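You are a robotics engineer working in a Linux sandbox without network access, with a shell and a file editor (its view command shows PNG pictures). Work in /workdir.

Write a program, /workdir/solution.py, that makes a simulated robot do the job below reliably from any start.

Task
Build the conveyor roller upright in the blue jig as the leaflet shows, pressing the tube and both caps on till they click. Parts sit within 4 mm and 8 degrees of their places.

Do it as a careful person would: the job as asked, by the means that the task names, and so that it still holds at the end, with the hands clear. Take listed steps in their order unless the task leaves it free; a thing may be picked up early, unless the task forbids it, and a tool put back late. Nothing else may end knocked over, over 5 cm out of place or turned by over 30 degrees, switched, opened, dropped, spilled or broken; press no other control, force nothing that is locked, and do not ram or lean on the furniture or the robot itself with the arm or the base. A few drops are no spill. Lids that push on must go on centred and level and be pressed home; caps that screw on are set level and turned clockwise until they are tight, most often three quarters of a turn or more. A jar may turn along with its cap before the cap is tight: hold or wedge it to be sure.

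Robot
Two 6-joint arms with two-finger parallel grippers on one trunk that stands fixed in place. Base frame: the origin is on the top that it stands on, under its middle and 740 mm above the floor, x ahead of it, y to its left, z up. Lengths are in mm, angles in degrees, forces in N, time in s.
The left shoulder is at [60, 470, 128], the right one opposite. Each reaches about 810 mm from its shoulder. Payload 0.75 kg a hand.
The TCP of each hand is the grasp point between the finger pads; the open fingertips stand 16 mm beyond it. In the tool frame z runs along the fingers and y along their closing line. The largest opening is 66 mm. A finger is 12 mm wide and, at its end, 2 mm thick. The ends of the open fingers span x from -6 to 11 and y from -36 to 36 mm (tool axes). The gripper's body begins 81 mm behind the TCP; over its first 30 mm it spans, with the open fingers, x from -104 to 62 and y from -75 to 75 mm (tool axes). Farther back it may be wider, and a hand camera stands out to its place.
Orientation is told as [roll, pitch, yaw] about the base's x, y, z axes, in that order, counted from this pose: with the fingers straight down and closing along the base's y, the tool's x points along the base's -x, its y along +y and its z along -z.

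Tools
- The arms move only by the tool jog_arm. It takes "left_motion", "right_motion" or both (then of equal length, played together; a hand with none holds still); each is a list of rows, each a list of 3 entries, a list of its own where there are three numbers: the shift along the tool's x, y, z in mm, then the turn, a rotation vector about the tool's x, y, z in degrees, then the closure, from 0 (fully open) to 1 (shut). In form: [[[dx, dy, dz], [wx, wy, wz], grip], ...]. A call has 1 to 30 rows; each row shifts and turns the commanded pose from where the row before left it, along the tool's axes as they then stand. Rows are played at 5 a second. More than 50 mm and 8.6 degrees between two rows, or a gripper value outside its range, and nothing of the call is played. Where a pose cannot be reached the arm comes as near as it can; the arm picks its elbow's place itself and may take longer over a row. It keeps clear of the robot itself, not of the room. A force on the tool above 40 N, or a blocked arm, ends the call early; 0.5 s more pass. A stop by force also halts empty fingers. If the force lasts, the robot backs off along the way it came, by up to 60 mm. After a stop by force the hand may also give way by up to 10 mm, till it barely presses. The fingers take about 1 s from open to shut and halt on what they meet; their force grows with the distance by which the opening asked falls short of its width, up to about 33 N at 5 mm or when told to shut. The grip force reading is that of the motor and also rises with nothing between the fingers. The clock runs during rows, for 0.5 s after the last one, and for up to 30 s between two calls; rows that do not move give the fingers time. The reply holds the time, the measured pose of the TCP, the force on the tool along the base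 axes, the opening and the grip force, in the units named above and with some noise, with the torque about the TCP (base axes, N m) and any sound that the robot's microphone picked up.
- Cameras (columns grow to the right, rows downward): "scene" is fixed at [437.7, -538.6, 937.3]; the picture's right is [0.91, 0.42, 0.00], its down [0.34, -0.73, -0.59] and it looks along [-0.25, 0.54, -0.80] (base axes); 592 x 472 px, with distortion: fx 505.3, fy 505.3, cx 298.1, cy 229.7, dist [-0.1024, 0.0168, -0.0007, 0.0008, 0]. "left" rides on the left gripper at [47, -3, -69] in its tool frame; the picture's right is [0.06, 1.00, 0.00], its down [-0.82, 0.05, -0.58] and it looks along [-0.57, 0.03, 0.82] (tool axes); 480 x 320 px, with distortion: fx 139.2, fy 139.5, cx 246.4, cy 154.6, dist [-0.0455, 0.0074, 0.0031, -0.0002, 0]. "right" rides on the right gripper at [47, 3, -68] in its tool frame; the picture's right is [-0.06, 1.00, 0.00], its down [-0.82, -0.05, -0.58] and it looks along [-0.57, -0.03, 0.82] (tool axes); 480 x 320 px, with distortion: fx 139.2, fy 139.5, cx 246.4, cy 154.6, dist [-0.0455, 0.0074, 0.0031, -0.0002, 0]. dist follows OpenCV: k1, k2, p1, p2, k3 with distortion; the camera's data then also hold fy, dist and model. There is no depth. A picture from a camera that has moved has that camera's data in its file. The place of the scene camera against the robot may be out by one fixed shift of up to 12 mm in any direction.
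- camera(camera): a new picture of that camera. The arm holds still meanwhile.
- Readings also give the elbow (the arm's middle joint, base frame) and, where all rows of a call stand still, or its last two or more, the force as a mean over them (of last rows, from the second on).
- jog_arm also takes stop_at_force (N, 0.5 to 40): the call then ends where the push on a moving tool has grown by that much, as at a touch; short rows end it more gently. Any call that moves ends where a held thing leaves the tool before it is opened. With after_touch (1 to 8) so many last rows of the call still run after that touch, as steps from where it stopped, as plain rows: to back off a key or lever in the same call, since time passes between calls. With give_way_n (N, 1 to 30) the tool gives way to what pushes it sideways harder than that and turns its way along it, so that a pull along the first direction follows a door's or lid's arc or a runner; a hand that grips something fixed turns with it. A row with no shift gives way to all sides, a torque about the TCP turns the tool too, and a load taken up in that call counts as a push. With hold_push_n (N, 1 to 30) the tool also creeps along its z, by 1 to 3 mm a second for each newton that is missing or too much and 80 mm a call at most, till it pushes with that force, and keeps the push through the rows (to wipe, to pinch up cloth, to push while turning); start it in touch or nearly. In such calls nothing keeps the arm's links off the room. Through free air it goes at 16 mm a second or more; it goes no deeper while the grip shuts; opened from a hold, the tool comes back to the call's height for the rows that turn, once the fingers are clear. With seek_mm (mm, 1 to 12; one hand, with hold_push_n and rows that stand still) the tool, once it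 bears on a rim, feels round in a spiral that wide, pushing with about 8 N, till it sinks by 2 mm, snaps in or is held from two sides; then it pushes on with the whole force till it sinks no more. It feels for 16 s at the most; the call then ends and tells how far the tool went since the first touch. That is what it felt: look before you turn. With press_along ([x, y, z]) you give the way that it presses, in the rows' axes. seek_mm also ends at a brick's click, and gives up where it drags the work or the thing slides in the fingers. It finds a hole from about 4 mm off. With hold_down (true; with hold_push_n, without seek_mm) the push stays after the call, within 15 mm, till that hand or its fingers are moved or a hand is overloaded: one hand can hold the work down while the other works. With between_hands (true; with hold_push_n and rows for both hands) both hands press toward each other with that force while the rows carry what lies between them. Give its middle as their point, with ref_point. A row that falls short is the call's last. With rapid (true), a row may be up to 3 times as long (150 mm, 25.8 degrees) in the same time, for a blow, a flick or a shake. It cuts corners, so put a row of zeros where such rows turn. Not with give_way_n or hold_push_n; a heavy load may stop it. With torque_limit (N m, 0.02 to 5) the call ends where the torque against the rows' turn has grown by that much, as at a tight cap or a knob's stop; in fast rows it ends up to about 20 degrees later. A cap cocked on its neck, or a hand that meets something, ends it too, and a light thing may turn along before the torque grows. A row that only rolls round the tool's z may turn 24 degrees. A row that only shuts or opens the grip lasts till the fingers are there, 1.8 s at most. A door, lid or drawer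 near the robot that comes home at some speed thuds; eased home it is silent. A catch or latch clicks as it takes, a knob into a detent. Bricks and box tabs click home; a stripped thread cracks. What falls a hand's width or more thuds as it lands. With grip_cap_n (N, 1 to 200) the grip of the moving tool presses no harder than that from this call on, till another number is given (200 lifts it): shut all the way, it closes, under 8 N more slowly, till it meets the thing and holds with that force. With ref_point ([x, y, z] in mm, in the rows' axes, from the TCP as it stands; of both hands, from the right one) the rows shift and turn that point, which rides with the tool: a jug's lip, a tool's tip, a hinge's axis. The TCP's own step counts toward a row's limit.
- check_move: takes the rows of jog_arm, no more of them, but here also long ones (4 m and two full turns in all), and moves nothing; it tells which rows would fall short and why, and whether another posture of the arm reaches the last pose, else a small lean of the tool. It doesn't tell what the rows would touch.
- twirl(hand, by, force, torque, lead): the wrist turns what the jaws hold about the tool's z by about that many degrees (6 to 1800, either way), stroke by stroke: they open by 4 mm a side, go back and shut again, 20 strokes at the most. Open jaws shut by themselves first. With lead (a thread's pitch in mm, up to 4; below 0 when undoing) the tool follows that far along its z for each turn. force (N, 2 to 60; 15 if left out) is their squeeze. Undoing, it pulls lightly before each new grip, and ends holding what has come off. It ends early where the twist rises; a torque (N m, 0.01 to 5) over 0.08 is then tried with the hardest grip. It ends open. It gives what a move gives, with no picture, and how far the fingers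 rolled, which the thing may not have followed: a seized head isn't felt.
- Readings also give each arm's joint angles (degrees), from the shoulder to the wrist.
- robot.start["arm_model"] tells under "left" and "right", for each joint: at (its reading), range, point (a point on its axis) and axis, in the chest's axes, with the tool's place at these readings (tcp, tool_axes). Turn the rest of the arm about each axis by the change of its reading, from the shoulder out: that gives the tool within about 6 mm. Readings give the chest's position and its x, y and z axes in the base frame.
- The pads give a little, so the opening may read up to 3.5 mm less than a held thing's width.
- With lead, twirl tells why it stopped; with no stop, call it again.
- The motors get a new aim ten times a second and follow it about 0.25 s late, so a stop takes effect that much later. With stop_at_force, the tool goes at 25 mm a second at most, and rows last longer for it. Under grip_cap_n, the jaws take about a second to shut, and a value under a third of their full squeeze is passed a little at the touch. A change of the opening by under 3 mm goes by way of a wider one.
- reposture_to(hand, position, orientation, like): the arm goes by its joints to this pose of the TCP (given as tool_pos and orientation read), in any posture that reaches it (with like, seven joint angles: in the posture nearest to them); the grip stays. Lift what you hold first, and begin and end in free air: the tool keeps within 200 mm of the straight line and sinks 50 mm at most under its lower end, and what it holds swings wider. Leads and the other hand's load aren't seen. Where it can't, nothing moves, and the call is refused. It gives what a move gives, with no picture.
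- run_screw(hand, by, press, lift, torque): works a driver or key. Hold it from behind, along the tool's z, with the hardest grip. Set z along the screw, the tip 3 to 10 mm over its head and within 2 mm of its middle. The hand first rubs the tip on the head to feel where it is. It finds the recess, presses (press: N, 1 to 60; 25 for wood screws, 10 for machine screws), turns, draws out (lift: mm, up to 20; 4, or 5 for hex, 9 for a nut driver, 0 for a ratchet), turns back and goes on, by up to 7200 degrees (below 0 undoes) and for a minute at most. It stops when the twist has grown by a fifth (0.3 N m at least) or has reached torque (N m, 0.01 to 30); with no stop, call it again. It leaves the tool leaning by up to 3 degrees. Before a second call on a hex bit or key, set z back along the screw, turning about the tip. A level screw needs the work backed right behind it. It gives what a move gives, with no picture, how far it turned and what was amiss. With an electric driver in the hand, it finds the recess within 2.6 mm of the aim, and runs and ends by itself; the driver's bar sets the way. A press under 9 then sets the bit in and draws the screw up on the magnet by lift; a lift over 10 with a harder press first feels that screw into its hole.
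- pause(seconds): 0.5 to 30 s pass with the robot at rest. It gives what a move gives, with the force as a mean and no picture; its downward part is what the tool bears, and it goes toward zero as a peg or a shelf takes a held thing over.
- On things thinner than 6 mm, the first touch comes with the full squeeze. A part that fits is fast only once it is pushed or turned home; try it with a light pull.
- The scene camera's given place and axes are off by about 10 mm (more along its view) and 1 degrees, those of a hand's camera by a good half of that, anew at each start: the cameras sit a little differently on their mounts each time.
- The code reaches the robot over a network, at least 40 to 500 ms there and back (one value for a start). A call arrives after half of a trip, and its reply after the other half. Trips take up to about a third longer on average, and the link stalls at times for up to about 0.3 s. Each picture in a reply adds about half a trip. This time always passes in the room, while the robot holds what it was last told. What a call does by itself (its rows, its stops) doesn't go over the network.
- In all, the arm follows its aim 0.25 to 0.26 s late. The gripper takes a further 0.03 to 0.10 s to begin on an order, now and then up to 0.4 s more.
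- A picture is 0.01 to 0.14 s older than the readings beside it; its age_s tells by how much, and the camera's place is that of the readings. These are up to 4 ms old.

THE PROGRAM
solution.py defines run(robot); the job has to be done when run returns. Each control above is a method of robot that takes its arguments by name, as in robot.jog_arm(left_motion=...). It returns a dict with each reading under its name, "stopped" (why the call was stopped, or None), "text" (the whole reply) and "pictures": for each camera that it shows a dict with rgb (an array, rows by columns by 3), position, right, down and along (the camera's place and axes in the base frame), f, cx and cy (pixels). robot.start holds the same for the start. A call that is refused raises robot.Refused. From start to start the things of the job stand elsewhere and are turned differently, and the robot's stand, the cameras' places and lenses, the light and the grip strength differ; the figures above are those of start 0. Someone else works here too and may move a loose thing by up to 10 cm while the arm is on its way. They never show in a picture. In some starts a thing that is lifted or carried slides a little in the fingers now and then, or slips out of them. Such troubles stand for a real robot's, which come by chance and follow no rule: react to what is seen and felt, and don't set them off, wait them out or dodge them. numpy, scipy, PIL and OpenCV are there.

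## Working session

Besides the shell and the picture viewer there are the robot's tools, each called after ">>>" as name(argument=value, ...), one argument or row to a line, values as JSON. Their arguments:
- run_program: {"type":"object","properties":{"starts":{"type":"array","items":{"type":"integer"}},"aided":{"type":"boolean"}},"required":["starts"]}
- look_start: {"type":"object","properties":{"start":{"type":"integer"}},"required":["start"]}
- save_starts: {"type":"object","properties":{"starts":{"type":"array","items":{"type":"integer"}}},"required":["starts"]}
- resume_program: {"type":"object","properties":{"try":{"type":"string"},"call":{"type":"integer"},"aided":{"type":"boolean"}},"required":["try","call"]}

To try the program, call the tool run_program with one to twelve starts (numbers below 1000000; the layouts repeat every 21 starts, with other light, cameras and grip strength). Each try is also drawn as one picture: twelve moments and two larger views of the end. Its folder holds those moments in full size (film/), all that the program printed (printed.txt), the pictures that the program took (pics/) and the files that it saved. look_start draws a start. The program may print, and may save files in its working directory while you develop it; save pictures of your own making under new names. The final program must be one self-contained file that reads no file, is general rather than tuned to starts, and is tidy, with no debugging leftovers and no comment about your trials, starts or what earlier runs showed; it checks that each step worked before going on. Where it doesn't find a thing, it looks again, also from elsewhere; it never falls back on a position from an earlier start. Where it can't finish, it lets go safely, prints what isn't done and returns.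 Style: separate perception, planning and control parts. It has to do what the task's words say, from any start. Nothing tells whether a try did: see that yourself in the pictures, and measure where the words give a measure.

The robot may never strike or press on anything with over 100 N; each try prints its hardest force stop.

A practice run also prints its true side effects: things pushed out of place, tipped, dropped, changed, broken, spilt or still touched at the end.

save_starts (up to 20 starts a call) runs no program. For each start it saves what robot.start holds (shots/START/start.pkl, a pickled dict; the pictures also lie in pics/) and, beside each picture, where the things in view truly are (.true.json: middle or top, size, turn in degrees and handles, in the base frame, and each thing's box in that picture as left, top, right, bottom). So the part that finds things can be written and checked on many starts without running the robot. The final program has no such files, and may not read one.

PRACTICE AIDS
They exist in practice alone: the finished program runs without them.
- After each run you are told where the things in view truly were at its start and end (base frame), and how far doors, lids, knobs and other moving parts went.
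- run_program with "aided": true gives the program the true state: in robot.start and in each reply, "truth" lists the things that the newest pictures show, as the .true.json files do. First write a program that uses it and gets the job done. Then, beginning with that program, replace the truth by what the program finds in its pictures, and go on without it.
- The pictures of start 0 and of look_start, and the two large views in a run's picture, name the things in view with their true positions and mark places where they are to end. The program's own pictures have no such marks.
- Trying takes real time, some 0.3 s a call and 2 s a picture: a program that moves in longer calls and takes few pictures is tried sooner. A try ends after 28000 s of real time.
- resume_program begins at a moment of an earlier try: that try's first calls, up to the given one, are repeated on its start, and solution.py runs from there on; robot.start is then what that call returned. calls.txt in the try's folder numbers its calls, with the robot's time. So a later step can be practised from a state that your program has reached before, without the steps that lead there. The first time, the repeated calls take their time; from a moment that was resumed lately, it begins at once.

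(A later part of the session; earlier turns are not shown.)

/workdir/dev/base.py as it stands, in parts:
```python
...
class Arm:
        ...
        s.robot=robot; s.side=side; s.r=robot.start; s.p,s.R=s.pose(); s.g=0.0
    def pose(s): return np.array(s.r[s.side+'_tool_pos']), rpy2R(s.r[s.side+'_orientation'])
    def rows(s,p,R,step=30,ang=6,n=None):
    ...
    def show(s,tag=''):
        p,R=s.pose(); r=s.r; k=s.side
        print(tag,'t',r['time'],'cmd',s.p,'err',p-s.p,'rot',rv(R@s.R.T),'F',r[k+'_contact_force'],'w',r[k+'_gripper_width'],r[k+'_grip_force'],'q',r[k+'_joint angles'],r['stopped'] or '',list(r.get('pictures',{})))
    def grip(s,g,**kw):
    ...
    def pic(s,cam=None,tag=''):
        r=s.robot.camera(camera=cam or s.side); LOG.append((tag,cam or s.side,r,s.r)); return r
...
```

```bash
cd /workdir; cat > dev/mont.py <<'EOF'
import sys,glob,os
from PIL import Image, ImageDraw
def mont(files,out,cols=4,scale=1.0,crop=None):
    ims=[]
    for f in files:
        im=Image.open(f).convert('RGB') if isinstance(f,str) else Image.fromarray(f)
        if crop: im=im.crop(crop)
        if scale!=1: im=im.resize((int(im.width*scale),int(im.height*scale)),Image.BICUBIC)
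        if isinstance(f,str): ImageDraw.Draw(im).text((3,3),os.path.basename(f),fill=(255,255,0))
        ims.append(im)
    w=max(i.width for i in ims);h=max(i.height for i in ims)
    W=Image.new('RGB',(w*min(cols,len(ims)),h*((len(ims)+cols-1)//cols)))
    for j,im in enumerate(ims): W.paste(im,((j%cols)*w,(j//cols)*h))
    W.save(out)
if __name__=='__main__':
    mont(sys.argv[4:],sys.argv[1],int(sys.argv[2]),float(sys.argv[3]))
EOF
cd runs/004_start1/pics; python3 /workdir/dev/mont.py /workdir/pics/a.png 3 1.2 007_left.png 081_left.png 084_left.png 086_left.png 090_left.png 095_left.png 100_left.png 107_left.png 112_left.png; python3 -c "
from PIL import Image
Image.open('087_scene.png').crop((170,0,470,360)).resize((900,1080),Image.BICUBIC).save('/workdir/pics/b.png')"
```

```text
(no output)
```

View /workdir/pics/a.png

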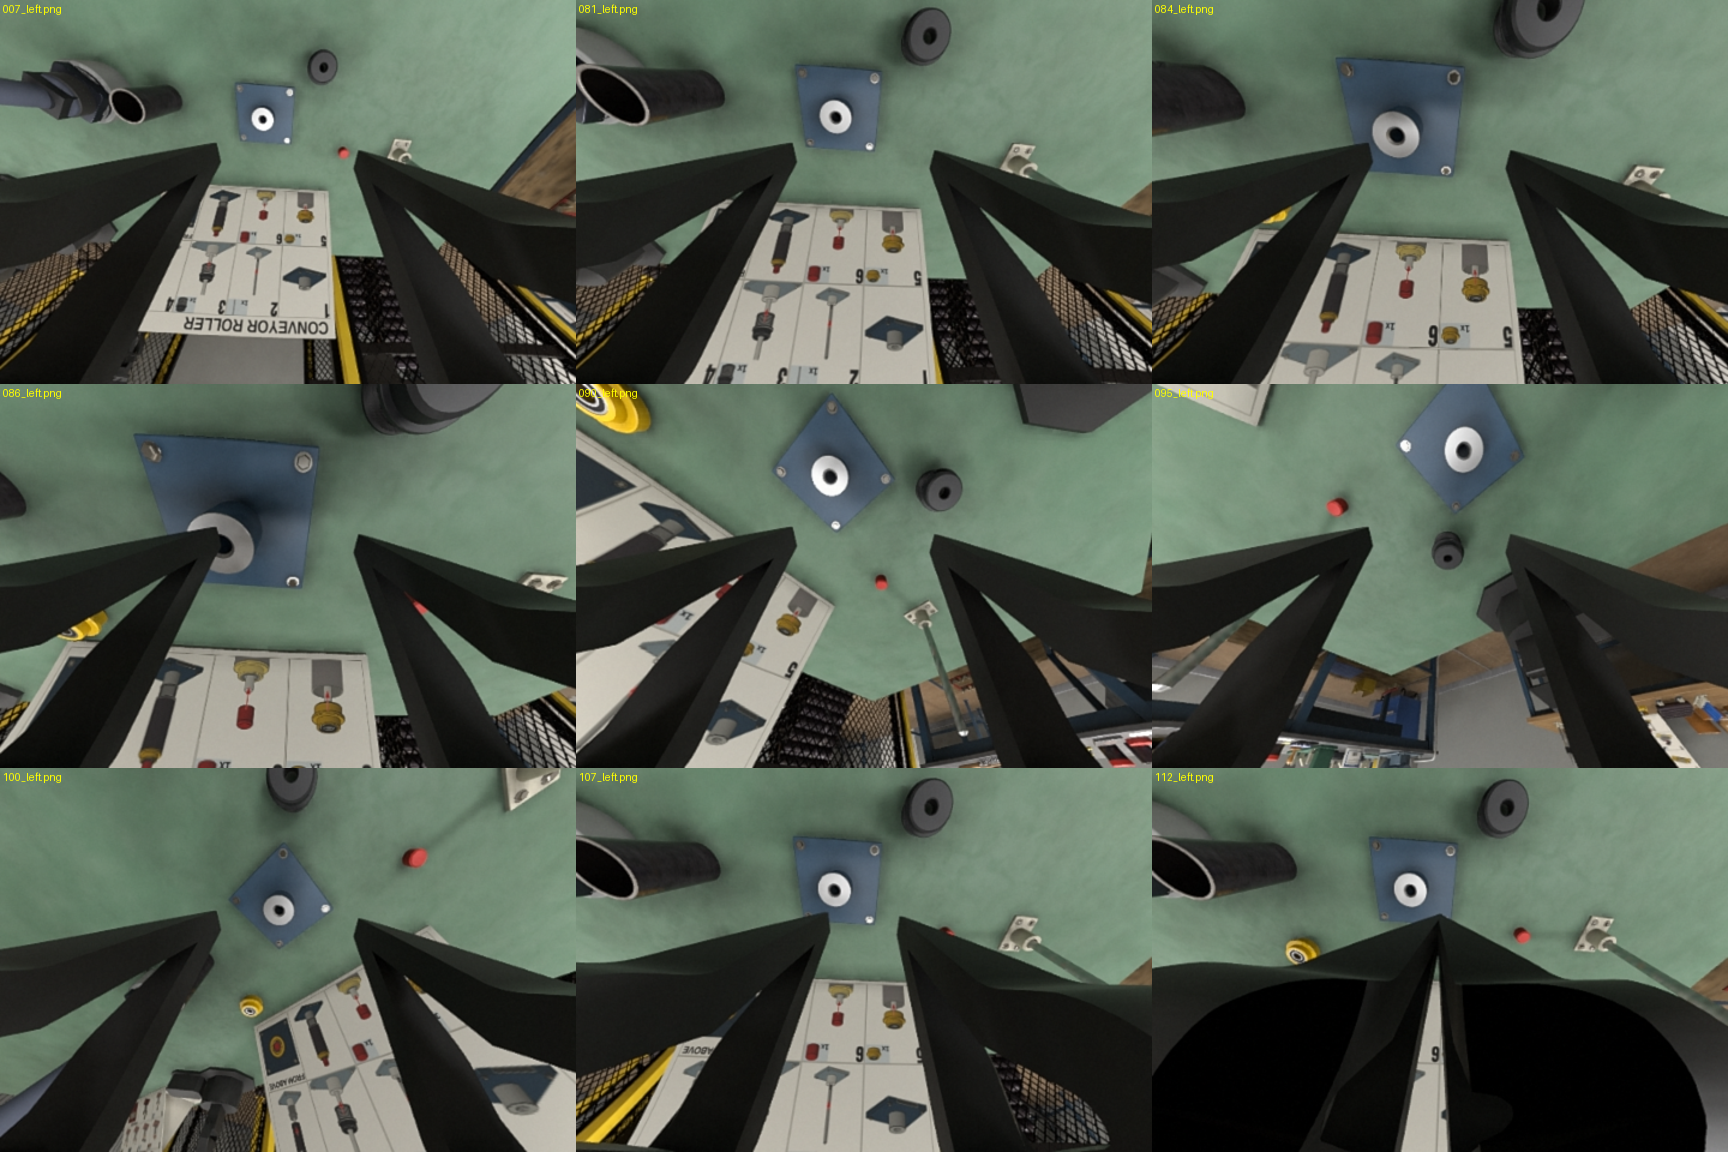

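View /workdir/pics/b.png

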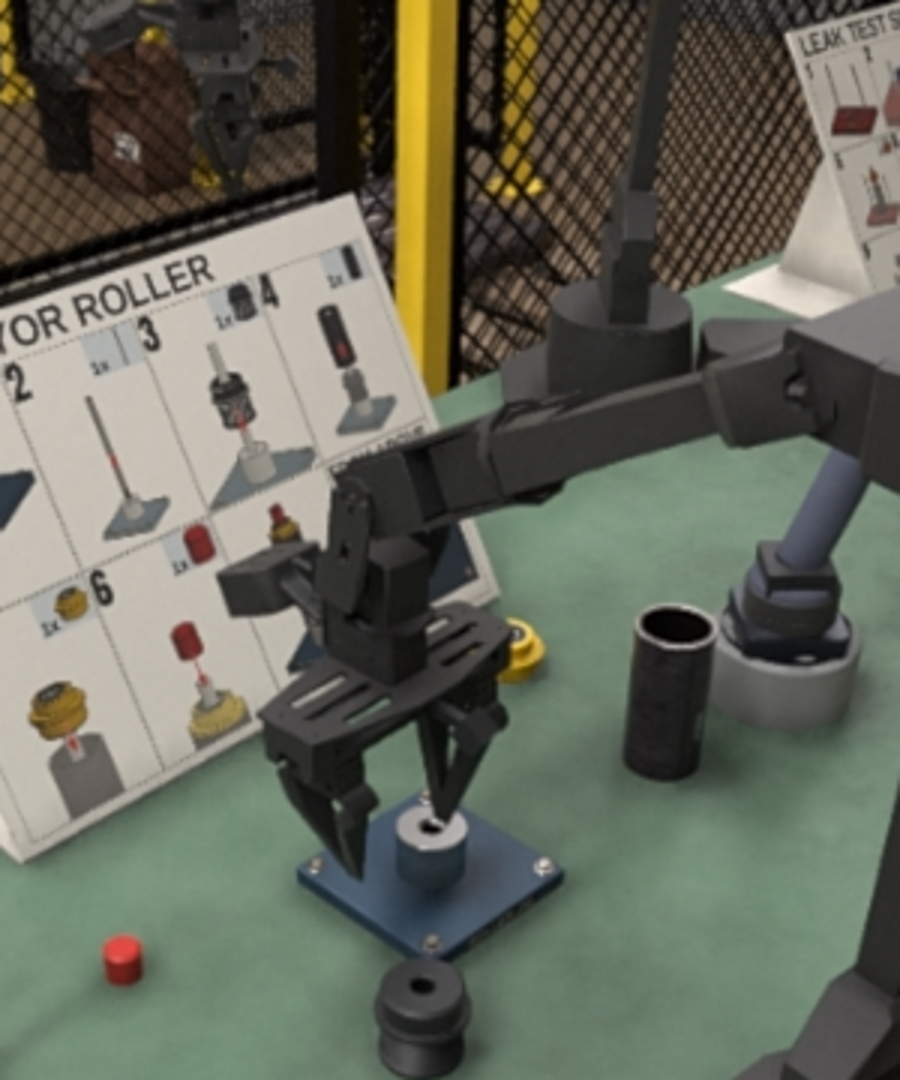

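```bash
cd /workdir; cat > dev/vis0.py <<'EOF'
import numpy as np, cv2, pickle, json
from scipy.spatial.transform import Rotation as Rot
from scipy.optimize import least_squares
from PIL import Image, ImageDraw
np.set_printoptions(precision=2, suppress=True, linewidth=200)
def ex(w): return Rot.from_rotvec(w,degrees=True).as_matrix()
def rv(R): return Rot.from_matrix(R).as_rotvec(degrees=True)
class Cam:
    def __init__(s,pic):
        s.pic=pic; s.p=np.array(pic['position'],float)
        U,_,V=np.linalg.svd(np.c_[pic['right'],pic['down'],pic['along']]); s.R=U@V
        s.f=np.array([pic['f'],pic.get('fy',pic['f'])]); s.c=np.array([pic['cx'],pic['cy']]); s.d=np.array(pic['dist'])
        s.img=pic['rgb'].astype(np.float32)
    def moved(s,x):
        c=Cam.__new__(Cam); c.__dict__=dict(s.__dict__); c.p=s.p+x[:3]; c.R=ex(x[3:6])@s.R; return c
    def proj(s,P):
        Q=(np.asarray(P,float)-s.p)@s.R; x=Q[...,0]/Q[...,2]; y=Q[...,1]/Q[...,2]; r=x*x+y*y; k1,k2,p1,p2,k3=s.d
        g=1+r*(k1+r*(k2+r*k3))
        return np.stack([x*g+2*p1*x*y+p2*(r+2*x*x), y*g+p1*(r+2*y*y)+2*p2*x*y],-1)*s.f+s.c
    def ray(s,uv):
        uv=np.array(uv,float).reshape(-1,1,2); K=np.array([[s.f[0],0,s.c[0]],[0,s.f[1],s.c[1]],[0,0,1]])
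        n=cv2.undistortPointsIter(uv,K,s.d,None,None,(3,50,1e-9)).reshape(-1,2)
        return np.c_[n,np.ones(len(n))]@s.R.T
    def onz(s,uv,z):
        r=s.ray(uv); return s.p+r*((z-s.p[2])/r[:,2])[:,None]
def samp(img,uv):
    return cv2.remap(img,uv[...,0].astype(np.float32),uv[...,1].astype(np.float32),cv2.INTER_CUBIC,borderMode=cv2.BORDER_REPLICATE)
def edges(img,uv,n,L):
    t=np.arange(-L-1,L+1.01,.25); pr=samp(img,uv[:,None]+t[None,:,None]*n[:,None])
    g=np.linalg.norm(pr[:,4:]-pr[:,:-4],axis=2); t=t[2:-2]
    pk=(g[:,1:-1]>=g[:,:-2])&(g[:,1:-1]>=g[:,2:]); sc=np.where(pk,g[:,1:-1]*np.exp(-.5*(t[1:-1]/L)**2),0); i=sc.argmax(1)+1; k=np.arange(len(uv))
    a,b,c=g[k,i-1],g[k,i],g[k,i+1]
    return t[i]+.25*.5*(a-c)/np.minimum(a-2*b+c,-1e-6), sc.max(1)
def circ(c,r,n=48,a0=0,a1=360):
    a=np.radians(np.linspace(a0,a1,n,endpoint=False)); u=np.c_[np.cos(a),np.sin(a),0*a]
    return np.array(c)+r*u, np.c_[-u[:,1],u[:,0],0*a]
def seg(a,b,n=16):
    t=np.linspace(.08,.92,n)[:,None]; a=np.array(a,float);b=np.array(b,float); return a+(b-a)*t, np.tile((b-a)/np.linalg.norm(b-a),(n,1))
def draw(cam,Ps,box,z=4):
    im=Image.fromarray(cam.pic['rgb']).crop(box); im=im.resize((im.width*z,im.height*z),Image.BICUBIC); d=ImageDraw.Draw(im)
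    for P in Ps:
        for u,v in (cam.proj(P)+.5-box[:2])*z: d.ellipse([u-1,v-1,u+1,v+1],fill=(255,0,255))
    return np.array(im)
EOF
cat > dev/t1.py <<'EOF'
from vis0 import *
L=pickle.load(open('/workdir/runs/004_start1/log.pkl','rb'))
for tag,c,r,j in L[:10]:
    cam=Cam(r['pictures'][c]); rgb=cam.img
    b=(rgb[...,2]>rgb[...,0]*1.35)&(rgb[...,2]>rgb[...,1]*1.1)&(rgb[...,2]>50)
    n,lab,st,ce=cv2.connectedComponentsWithStats(b.astype(np.uint8)); k=1+st[1:,4].argmax()
    v,u=np.nonzero(lab==k); P=cam.onz(np.c_[u,v],10)
    print(c,cam.p,cv2.minAreaRect(P[:,:2].astype(np.float32)))
    red=(rgb[...,0]>2*rgb[...,1])&(rgb[...,0]>130)
    n,lab,st,ce=cv2.connectedComponentsWithStats(red.astype(np.uint8))
    if n>1:
        P=cam.onz(ce[1:],10); print('  red',P[np.linalg.norm(P[:,:2]-[404,279],axis=1).argmin()])
EOF
cd dev; python3 t1.py
```

```text
left [213.9 293.4 370.9] ((223.6326446533203, 188.21597290039062), (91.02339172363281, 110.56656646728516), 43.267364501953125)
  red [408.09 270.97  10.  ]
left [220.6 267.7 273.6] ((227.59762573242188, 194.81552124023438), (110.16986083984375, 113.34764862060547), 44.21613693237305)
left [220.5 265.  193. ] ((227.33941650390625, 195.060546875), (115.49356842041016, 117.2178726196289), 43.88294982910156)
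left [220.5 265.3 142.3] ((203.7549591064453, 217.38136291503906), (119.31204223632812, 56.65924835205078), 44.86943817138672)
  red [429.24 277.24  10.  ]
scene [258.7 965.9 670.9] ((255.7962646484375, 180.08509826660156), (98.50940704345703, 112.8613510131836), 44.80797576904297)
  red [418.92 245.88  10.  ]
left [208.9 232.  261.2] ((228.29788208007812, 188.9666290283203), (112.6759033203125, 113.27668762207031), 43.80865478515625)
  red [411.68 268.55  10.  ]
left [224.8 199.4 261.2] ((232.1322784423828, 183.5120849609375), (110.59432983398438, 113.38642120361328), 43.77843475341797)
  red [415.94 264.43  10.  ]
left [259.2 187.1 261.6] ((239.61172485351562, 184.43380737304688), (113.00898742675781, 114.19216918945312), 43.39995193481445)
  red [420.95 265.04  10.  ]
left [220.6 265.2 264. ] ((227.5157928466797, 194.23989868164062), (110.21785736083984, 114.35389709472656), 43.73458480834961)
left [251.7 280.8 264.2] ((232.72634887695312, 200.53607177734375), (113.43695068359375, 113.40557861328125), 44.25978088378906)
  red [415.35 278.82  10.  ]
```

```bash
cd /workdir/dev; cat > t2.py <<'EOF'
from vis0 import *
from mont import mont
L=pickle.load(open('/workdir/runs/004_start1/log.pkl','rb'))
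cams=[Cam(r['pictures'][c]) for tag,c,r,j in L[:10] if c=='left']
del cams[3]
def model(g):
    x,y,yaw,h,z0,rb,zb,rp,rt,rh=g
    c=np.array([x,y,0]); R=ex([0,0,yaw]); K=[c+R@np.array([a*h,b*h,z0]) for a,b in[(1,1),(-1,1),(-1,-1),(1,-1)]]
    parts=[seg(K[i],K[(i+1)%4]) for i in range(4)]+[circ([x,y,zb],rb),circ([244,333,46],rh,24),circ([89,80,100],rt),circ([404,279,20],10,12)]
    return np.vstack([p[0] for p in parts]),np.vstack([p[1] for p in parts])
g0=np.array([228,200,44.5,55,10,20,40,22,25,7.])
X=np.zeros((len(cams),6))
def blobs(cam):
    rgb=cam.img; out=[]
    m=(rgb.min(2)>150); n,lab,st,ce=cv2.connectedComponentsWithStats(m.astype(np.uint8)); P=cam.onz(ce,40); k=np.linalg.norm(P[:,:2]-[230,195],axis=1)+1e3*(st[:,4]<60); k[0]=1e9; k=k.argmin()
    out.append(([228,200,40],st[k,:2]+(st[k,2:4]-1)/2))
    m=(rgb.max(2)<45); n,lab,st,ce=cv2.connectedComponentsWithStats(m.astype(np.uint8)); P=cam.onz(ce,46); k=np.linalg.norm(P[:,:2]-[244,328],axis=1)+1e3*(st[:,4]<8); 
    if k.min()<20: out.append(([244,333,46],ce[k.argmin()]))
    return out
for i,c in enumerate(cams):
    b=blobs(c)
    X[i]=least_squares(lambda x:np.r_[np.concatenate([c.moved(x).proj(np.array(P,float))-uv for P,uv in b]),x[:3]/8,x[3:]/3],np.zeros(6)).x
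g=g0.copy()
for Ls in (4,3,3,2,2,1.5,1.5):
    obs=[]
    P,T=model(g)
    for c,x in zip(cams,X):
        c=c.moved(x); uv=c.proj(P); t=c.proj(P+.1*T)-uv; n=np.c_[t[:,1],-t[:,0]]; n/=np.linalg.norm(n,axis=1)[:,None]
        o,s=edges(c.img,uv,n,Ls); ok=(s>8)&(uv>3).all(1)&(uv[:,0]<476)&(uv[:,1]<130+0*s)&(((P-c.p)@c.R[:,2])>.45*np.linalg.norm(P-c.p,axis=1))
        obs.append((ok,uv+o[:,None]*n,n))
    def f(v):
        P,_=model(v[:10]); r=[(v[:10]-g0)/np.array([30,30,5,5,2,3,5,3,.5,2])]
        for c,x,(ok,q,n) in zip(cams,v[10:].reshape(-1,6),obs):
            r+= [((c.moved(x).proj(P[ok])-q[ok])*n[ok]).sum(1)/.3, x[:3]/20,x[3:]/8]
        return np.concatenate(r)
    s=least_squares(f,np.r_[g,X.ravel()],loss='cauchy',max_nfev=15); g=s.x[:10]; X=s.x[10:].reshape(-1,6)
    print(Ls,g,np.median(abs(s.fun))*.3)
for c,x in zip(cams,X): print(c.p,x, 'tool-frame rot', c.R.T@x[3:])
mont([draw(c.moved(x),[model(g)[0]],np.array([0,0,480,170]),2) for c,x in zip(cams,X)],'/workdir/pics/a.png',2)
EOF
time python3 t2.py
```

```text
4 [229.83 199.29  41.83  55.49   8.72  20.37  39.57  22.    21.99   6.92] 0.12410174326156873
3 [234.23 199.98  43.57  54.75  10.68  20.2   40.26  22.    18.85   6.88] 0.12223392084601085
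3 [236.45 200.74  44.48  54.46  10.8   20.12  39.74  22.    20.63   6.78] 0.12177495269338322
2 [236.83 201.05  44.71  54.26  11.42  20.08  39.9   22.    21.55   6.76] 0.12277192828648609
2 [236.93 201.18  44.77  54.19  11.64  20.07  39.91  22.    21.67   6.75] 0.12367327778071645
1.5 [236.94 201.09  44.85  54.18  11.9   20.08  40.09  22.    21.62   6.75] 0.1196594734895807
1.5 [236.92 201.01  44.83  54.23  11.68  20.09  39.94  22.    21.62   6.78] 0.12272623442536058
[213.9 293.4 370.9] [13.86 -3.78 -9.71  1.25  1.46  0.79] tool-frame rot [ 1.92  0.44 -0.66]
[220.6 267.7 273.6] [ 13.47  -1.96 -10.48   1.06   1.39   0.81] tool-frame rot [ 1.74  0.37 -0.74]
[220.5 265.  193. ] [ 11.2    0.1  -11.04   0.54   0.67   0.9 ] tool-frame rot [ 0.86  0.5  -0.76]
[208.9 232.  261.2] [ 13.18   7.03 -10.01   0.69   1.29   0.75] tool-frame rot [ 1.27  1.04 -0.17]
[224.8 199.4 261.2] [ 4.34 12.16 -9.51  0.79  0.27  0.93] tool-frame rot [-0.38  1.14 -0.34]
[259.2 187.1 261.6] [ -5.93  15.62 -11.23  -0.04  -0.59   1.6 ] tool-frame rot [ 0.1   0.47 -1.64]
[220.6 265.2 264. ] [ 12.62  -1.59 -10.25   1.07   1.21   0.84] tool-frame rot [ 1.62  0.48 -0.68]
[251.7 280.8 264.2] [  8.18 -10.84  -9.93   2.13   1.39   0.86] tool-frame rot [ 2.21 -0.53 -1.41]
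real	0m4.630s
user	0m7.965s
sys	0m0.120s
```

View /workdir/pics/a.png

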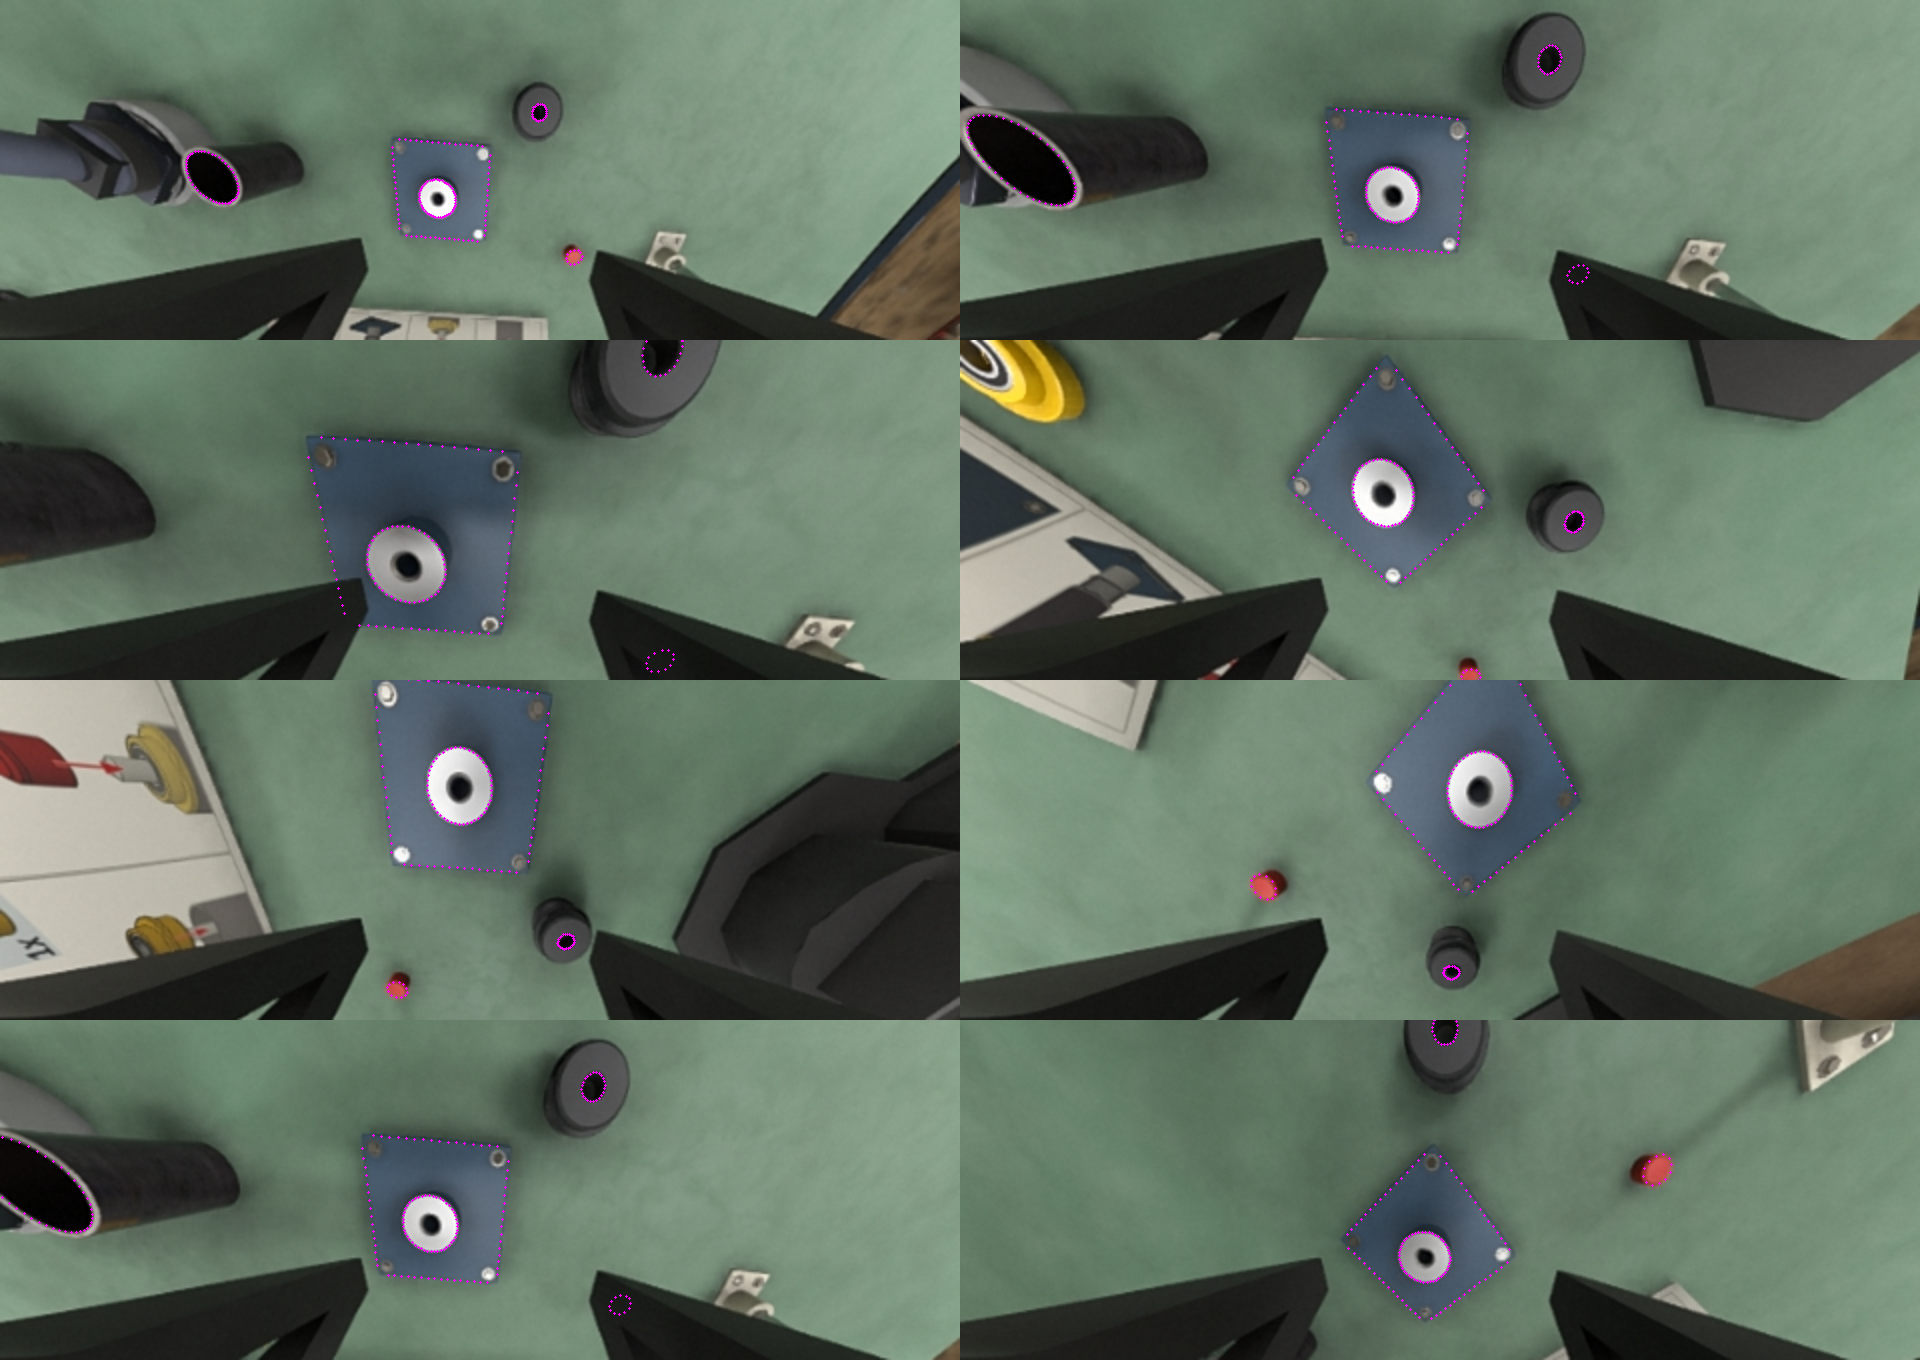

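```bash
cd /workdir/dev; python3 -c "
from mont import mont
import numpy as np
from PIL import Image
fs=['../runs/004_start1/pics/081_left.png','../runs/004_start1/pics/110_left.png','../shots/11/pics/000_left.png','../shots/13/pics/000_right.png']
mont([(255*(np.array(Image.open(f).convert('RGB'))/255.)**.55).astype(np.uint8) for f in fs],'../pics/a.png',2,3,(100,90,400,250))
"
```

```text
(no output)
```

View /workdir/pics/a.png

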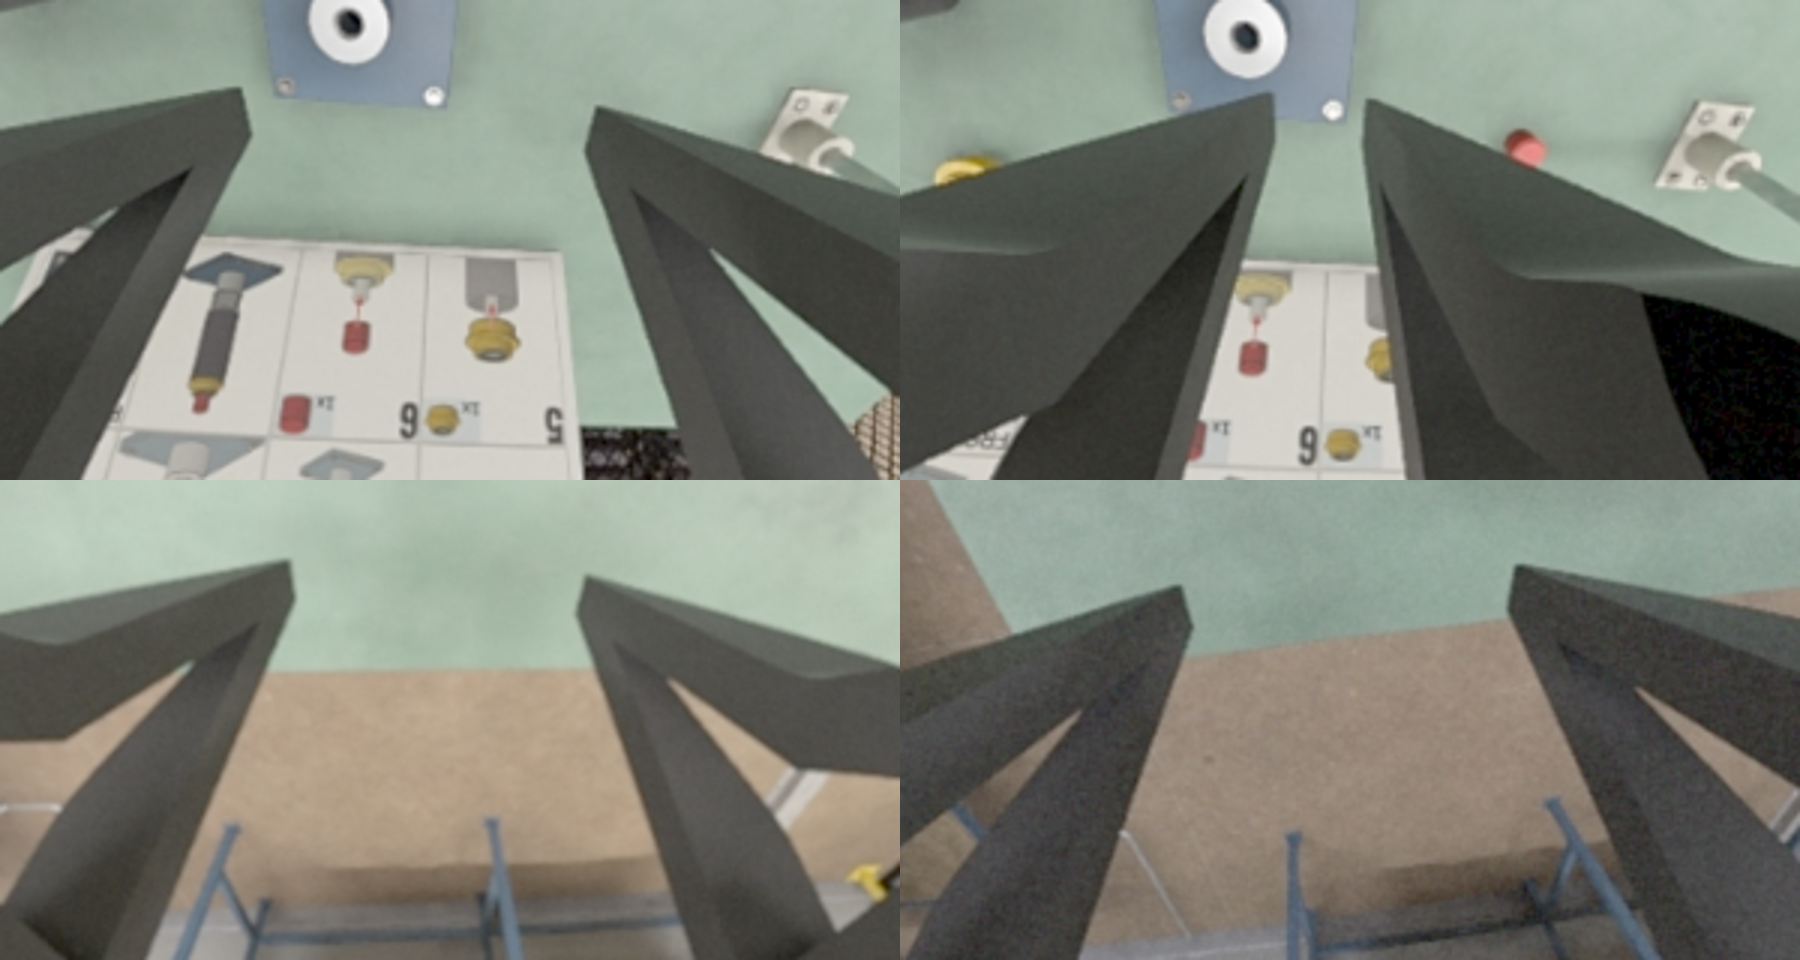

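```bash
cd /workdir/dev; cat > t3.py <<'EOF'
from vis0 import *
from mont import mont
from scipy.sparse import lil_matrix
R0=np.diag([-1.,1,-1])
def rpy2R(o): return Rot.from_euler('xyz',o,degrees=True).as_matrix()@R0
def tcam(pic,r,side):
    c=Cam(pic); R=rpy2R(r[side+'_orientation']); c.p=R.T@(c.p-r[side+'_tool_pos']); c.R=R.T@c.R; c.w=r[side+'_gripper_width']; return c
groups=[]
L=pickle.load(open('/workdir/runs/004_start1/log.pkl','rb'))
groups.append([tcam(r['pictures'][c],j,c) for tag,c,r,j in L[10:14]])
nom={'left':[],'right':[]}
for i in range(2,40):
    d=pickle.load(open(f'/workdir/shots/{i}/start.pkl','rb'))
    for s in ('left','right'):
        c=tcam(d['pictures'][s],d,s); groups.append([c]); nom[s].append(np.r_[c.p,rv(c.R)])
for s in nom: print(s,np.mean(nom[s],0),np.std(nom[s],0))
def model(g,w):
    ax,ay,az,bx,by,bz,d1x,d1y,d3x,d3y=g; P=[];T=[]
    for s in(-1,1):
        m=np.array([1,s,1]); A=np.array([ax,w/2+ay,az]);B=np.array([bx,w/2+by,bz])
        for a,b,n in((A+30*np.array([d1x,d1y,-1]),A,14),(A,B,5),(B,B+50*np.array([d3x,d3y,-1]),14)):
            p,t=seg(a*m,b*m,n); P.append(p);T.append(t*s)
    return np.vstack(P),np.vstack(T)
def normals(c,P,T):
    uv=c.proj(P); t=c.proj(P+.1*T)-uv; n=np.c_[t[:,1],-t[:,0]]; return uv,n/np.linalg.norm(n,axis=1)[:,None]
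c=groups[0][0].moved(np.array([-11,-4,10.5,0,0,0])); 
# first guess from hand-read corners
c=groups[0][0]
c0=c.moved(np.array([-10,-3,10.5,0,0,0]))
g0=np.array([6,0,16,-6,0,16,.2,.5,-.1,0.03])
L0=Cam(L[1][2]['pictures']['left']); c0.img=L0.img
def ony(c,uv,y): r=c.ray(uv); return c.p+r*((y-c.p[1])/r[:,1])[:,None]
print(ony(c0,[[180,119],[183,134],[127,249]],-33),ony(c0,[[299,125],[295,140],[329,249]],33))
def coarse(cs,g):
    best=(-1e9,)
    c=cs[0]; P,T=model(g,c.w); G=cv2.GaussianBlur(np.log(c.img.mean(2)+10),(0,0),1)
    for a in np.arange(-20,21,2.):
      for r in np.arange(-10,10.1,1.):
        for d in np.arange(-10,10.1,1.):
            x=np.r_[c.R@[r,d,a],0,0,0]; m=c.moved.__func__(c,x) if 0 else None
            Q=P-x[:3]; uv=c.proj(Q)
            if r==-10 and d==-10: _,n=normals(c,Q,T)
            v=samp(G,np.stack([uv+2*n,uv-2*n])); s=np.clip(v[1]-v[0],-.6,.6).mean()
            if s>best[0]: best=(s,x)
    return best
import sys
def fit(groups,X,g,Ls_):
  for Ls in Ls_:
    obs=[]
    for cs,x in zip(groups,X):
        o_=[]
        for c in cs:
            c=c.moved(x); P,T=model(g,c.w); uv,n=normals(c,P,T); o,s=edges(c.img,uv,n,Ls); ok=(s>10)
            o_.append((ok,uv+o[:,None]*n,n))
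        obs.append(o_)
    def f(v):
        r=[(v[:10]-g0)/np.array([5,2,1,5,2,1,.3,.3,.3,.1])]
        for cs,x,o_ in zip(groups,v[10:].reshape(-1,6),obs):
            for c,(ok,q,n) in zip(cs,o_):
                P,_=model(v[:10],c.w); e=((c.moved(x).proj(P)-q)*n).sum(1)*ok/.25; r.append(np.sign(e)*np.sqrt(np.log1p(e*e)))
            r+=[cs[0].R.T@x[:3]/[3,3,7],x[3:]/.5]
        return np.concatenate(r)
    v=np.r_[g,X.ravel()]; S=lil_matrix((len(f(v)),len(v))); S[:,:10]=1; k=10
    for i,cs in enumerate(groups): m=66*len(cs)+6; S[k:k+m,10+6*i:16+6*i]=1; k+=m
    s=least_squares(f,v,jac_sparsity=S,max_nfev=25,x_scale='jac'); g=s.x[:10]; X=s.x[10:].reshape(-1,6); print(Ls,g,s.cost,np.median(abs(s.fun))*.25,flush=True)
  return g,X
g,X=fit(groups[:1],np.array([[-10,-3,10.5,0,0,0]]),g0,(12,8,5,3,2))
print(X)
X=[]
for cs in groups: b=coarse(cs,g); X.append(b[1])
X=np.array(X)
g,X=fit(groups,X,g,(3,2,1.5,1.5))
Y=np.array([np.r_[cs[0].R.T@x[:3],cs[0].R.T@x[3:]] for cs,x in zip(groups,X)]); print(Y.mean(0),Y.std(0),Y.min(0),Y.max(0)); print(X[0],Y[0])
np.set_printoptions(precision=3); print(g)
mont([draw(cs[0].moved(x),[model(g,cs[0].w)[0]],np.array([100,90,400,250]),2) for cs,x in list(zip(groups,X))[:9]],'/workdir/pics/a.png',3)
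EOF
time python3 t3.py
```

```text
left [ 46.98  -2.74 -68.81 -28.06 -26.45  83.63] [0.41 0.4  0.29 0.06 0.05 0.05]
right [ 47.19   2.89 -68.22 -26.87 -28.53  90.2 ] [0.46 0.51 0.14 0.08 0.06 0.05]
[[ 13.75 -33.    -0.41]
 [  6.55 -33.    -0.57]
 [ -3.05 -33.   -44.46]] [[  1.65  33.    30.74]
 [ -9.82  33.    30.21]
 [-25.31  33.   -34.7 ]]
12 [ 8.83 -4.74 16.31 -3.47 -4.35 15.44  0.21  0.39 -0.33  0.14] 329.760441949726 0.19601084244730793
8 [ 8.74 -4.57 16.33 -1.81 -4.23 15.47  0.22  0.44 -0.36  0.11] 211.77492523672316 0.13229794327178865
5 [ 8.81 -4.38 16.29 -1.39 -4.11 15.52  0.21  0.44 -0.37  0.12] 167.4141972735334 0.10437811948186139
3 [ 8.84 -4.42 16.24 -1.36 -4.15 15.56  0.21  0.43 -0.37  0.11] 110.03656279953113 0.07573274959657256
2 [ 8.83 -4.42 16.24 -1.35 -4.16 15.56  0.21  0.43 -0.37  0.11] 67.02262031289139 0.05800954206489635
[[-10.31   0.43  12.59   0.34  -0.05  -0.83]]
3 [ 9.84 -1.9  13.79  0.54 -2.21 12.83  0.2   0.42 -0.32  0.07] 1374.666801249803 0.0879305662404031
2 [ 9.69 -1.37 14.23  0.18 -1.66 13.63  0.2   0.44 -0.34  0.09] 994.2530451203152 0.08359724965057602
1.5 [ 9.56 -1.09 14.59  0.04 -1.44 13.87  0.2   0.45 -0.35  0.09] 941.7365635058587 0.08311775666816805
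1.5 [ 9.52 -1.01 14.69 -0.   -1.36 13.96  0.2   0.45 -0.35  0.09] 939.1210998071696 0.0841276461044117
[-0.5  -0.18  1.92 -0.    0.07  0.03] [2.88 3.46 6.38 0.26 0.44 0.34] [ -9.76  -7.03 -11.25  -0.47  -1.21  -0.65] [ 7.91  7.66 14.66  0.72  0.94  1.32]
[-8.63  7.3   6.96  0.26  0.36  1.23] [ 6.75  3.41 10.9   0.37 -0.9   0.87]
[ 9.516 -1.008 14.695 -0.002 -1.364 13.958  0.197  0.45  -0.351  0.093]
real	1m37.708s
user	1m36.963s
sys	0m0.507s
```

View /workdir/pics/a.png

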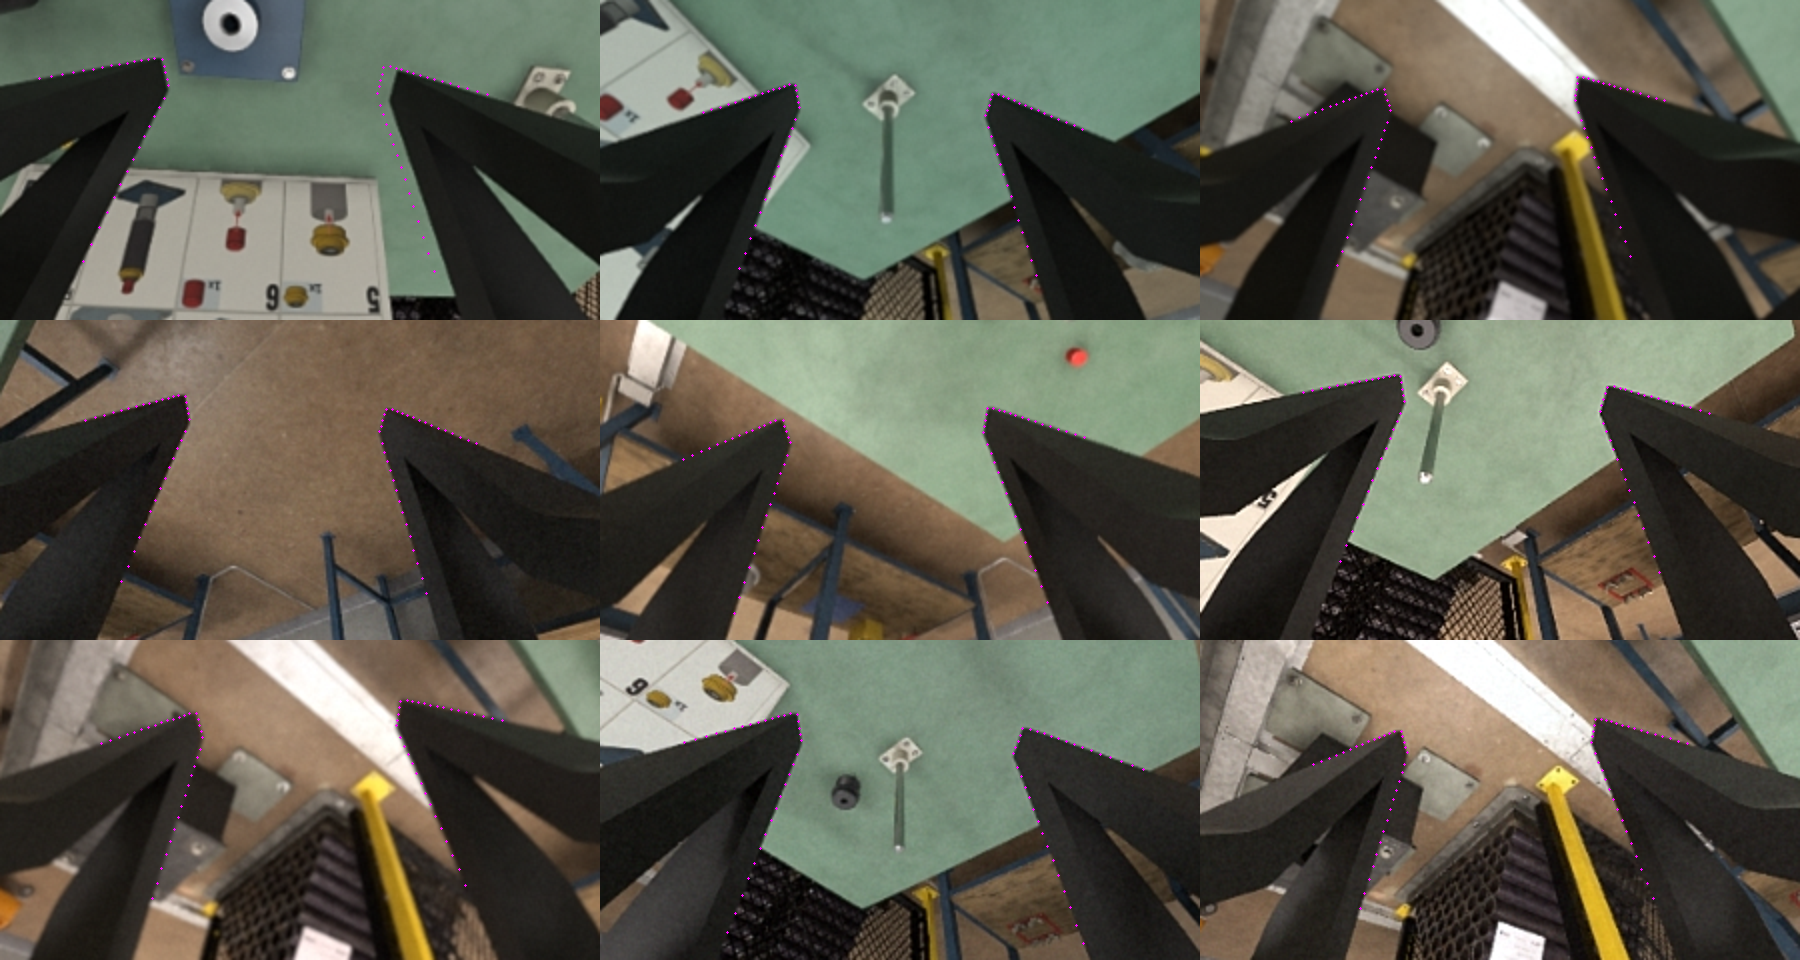

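```bash
cd /workdir/dev; python3 - <<'EOF'
s=open('t3.py').read()
i=s.index('g,X=fit(groups[:1]')
s=s[:i]+'''
g0=np.array([10,0,15.5,0,0,15,.2,.45,-.35,.09]); g=g0.copy()
X=np.array([coarse(cs,g)[1] for cs in groups]); print(X[0])
g1,X1=fit(groups[:1],X[:1],g,(4,3,2,1.5,1.5)); print(X1, groups[0][0].R.T@X1[0,:3])
X[0]=X1[0]
g,X=fit(groups,X,g,(3,2,1.5,1.5,1.5))
Y=np.array([np.r_[cs[0].R.T@x[:3],cs[0].R.T@x[3:]] for cs,x in zip(groups,X)]); print(Y.mean(0),Y.std(0),Y.min(0),Y.max(0)); print(X[0],Y[0])
np.set_printoptions(precision=3); print(g)
mont([draw(c.moved(X[0]),[model(g,c.w)[0]],np.array([100,90,400,250]),3) for c in groups[0]],'/workdir/pics/a.png',2)
'''
open('t3.py','w').write(s)
EOF
time python3 t3.py | tail -16
```

```text
 [-25.31  33.   -34.7 ]]
[-7.46  4.47  9.24  0.    0.    0.  ]
4 [10.78  0.4  15.85  0.87 -0.03 14.52  0.17  0.54 -0.37  0.11] 81.11994197668885 0.1390737149148421
3 [11.12  0.42 15.71  1.08  0.1  14.64  0.17  0.55 -0.36  0.1 ] 86.30516984082594 0.132092489760698
2 [11.25  0.41 15.8   1.33 -0.02 14.5   0.17  0.55 -0.37  0.11] 81.6523402156307 0.138265553182155
1.5 [11.3   0.39 15.67  1.23  0.08 14.64  0.17  0.55 -0.36  0.1 ] 80.43302300518509 0.13814237281686248
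1.5 [11.27  0.44 15.9   1.36 -0.04 14.39  0.17  0.55 -0.37  0.11] 81.54560149844264 0.15044862639676704
[[-6.63  5.31  9.93  0.49  0.02  0.51]] [ 4.88 -0.03 12.12]
3 [ 9.16  0.47 16.1  -0.73  0.07 15.08  0.2   0.45 -0.36  0.1 ] 1160.2971043685475 0.08693299872993676
2 [ 9.07  0.57 16.23 -0.72  0.07 15.11  0.2   0.45 -0.36  0.1 ] 1024.3326876659935 0.08742104473084222
1.5 [ 9.07  0.57 16.22 -0.76  0.1  15.19  0.2   0.45 -0.36  0.1 ] 965.4963882078273 0.08853805859797967
1.5 [ 9.07  0.57 16.22 -0.76  0.1  15.17  0.2   0.45 -0.36  0.1 ] 963.6849949491245 0.08708743740293398
1.5 [ 9.06  0.58 16.23 -0.75  0.09 15.15  0.2   0.45 -0.36  0.1 ] 962.0749579741072 0.08616753496412566
[-0.54  0.05 -0.51 -0.01  0.11 -0.01] [2.89 3.65 7.12 0.26 0.44 0.3 ] [-10.31  -7.24 -14.18  -0.53  -0.83  -0.66] [ 8.24  8.38 13.77  0.77  1.1   0.73]
[-8.79  5.19  9.98  0.41  0.11  0.48] [ 4.63  1.71 13.39  0.13 -0.6   0.16]
[ 9.063  0.576 16.23  -0.747  0.088 15.152  0.196  0.453 -0.36   0.098]
real	1m42.704s
user	1m42.020s
sys	0m0.414s
```

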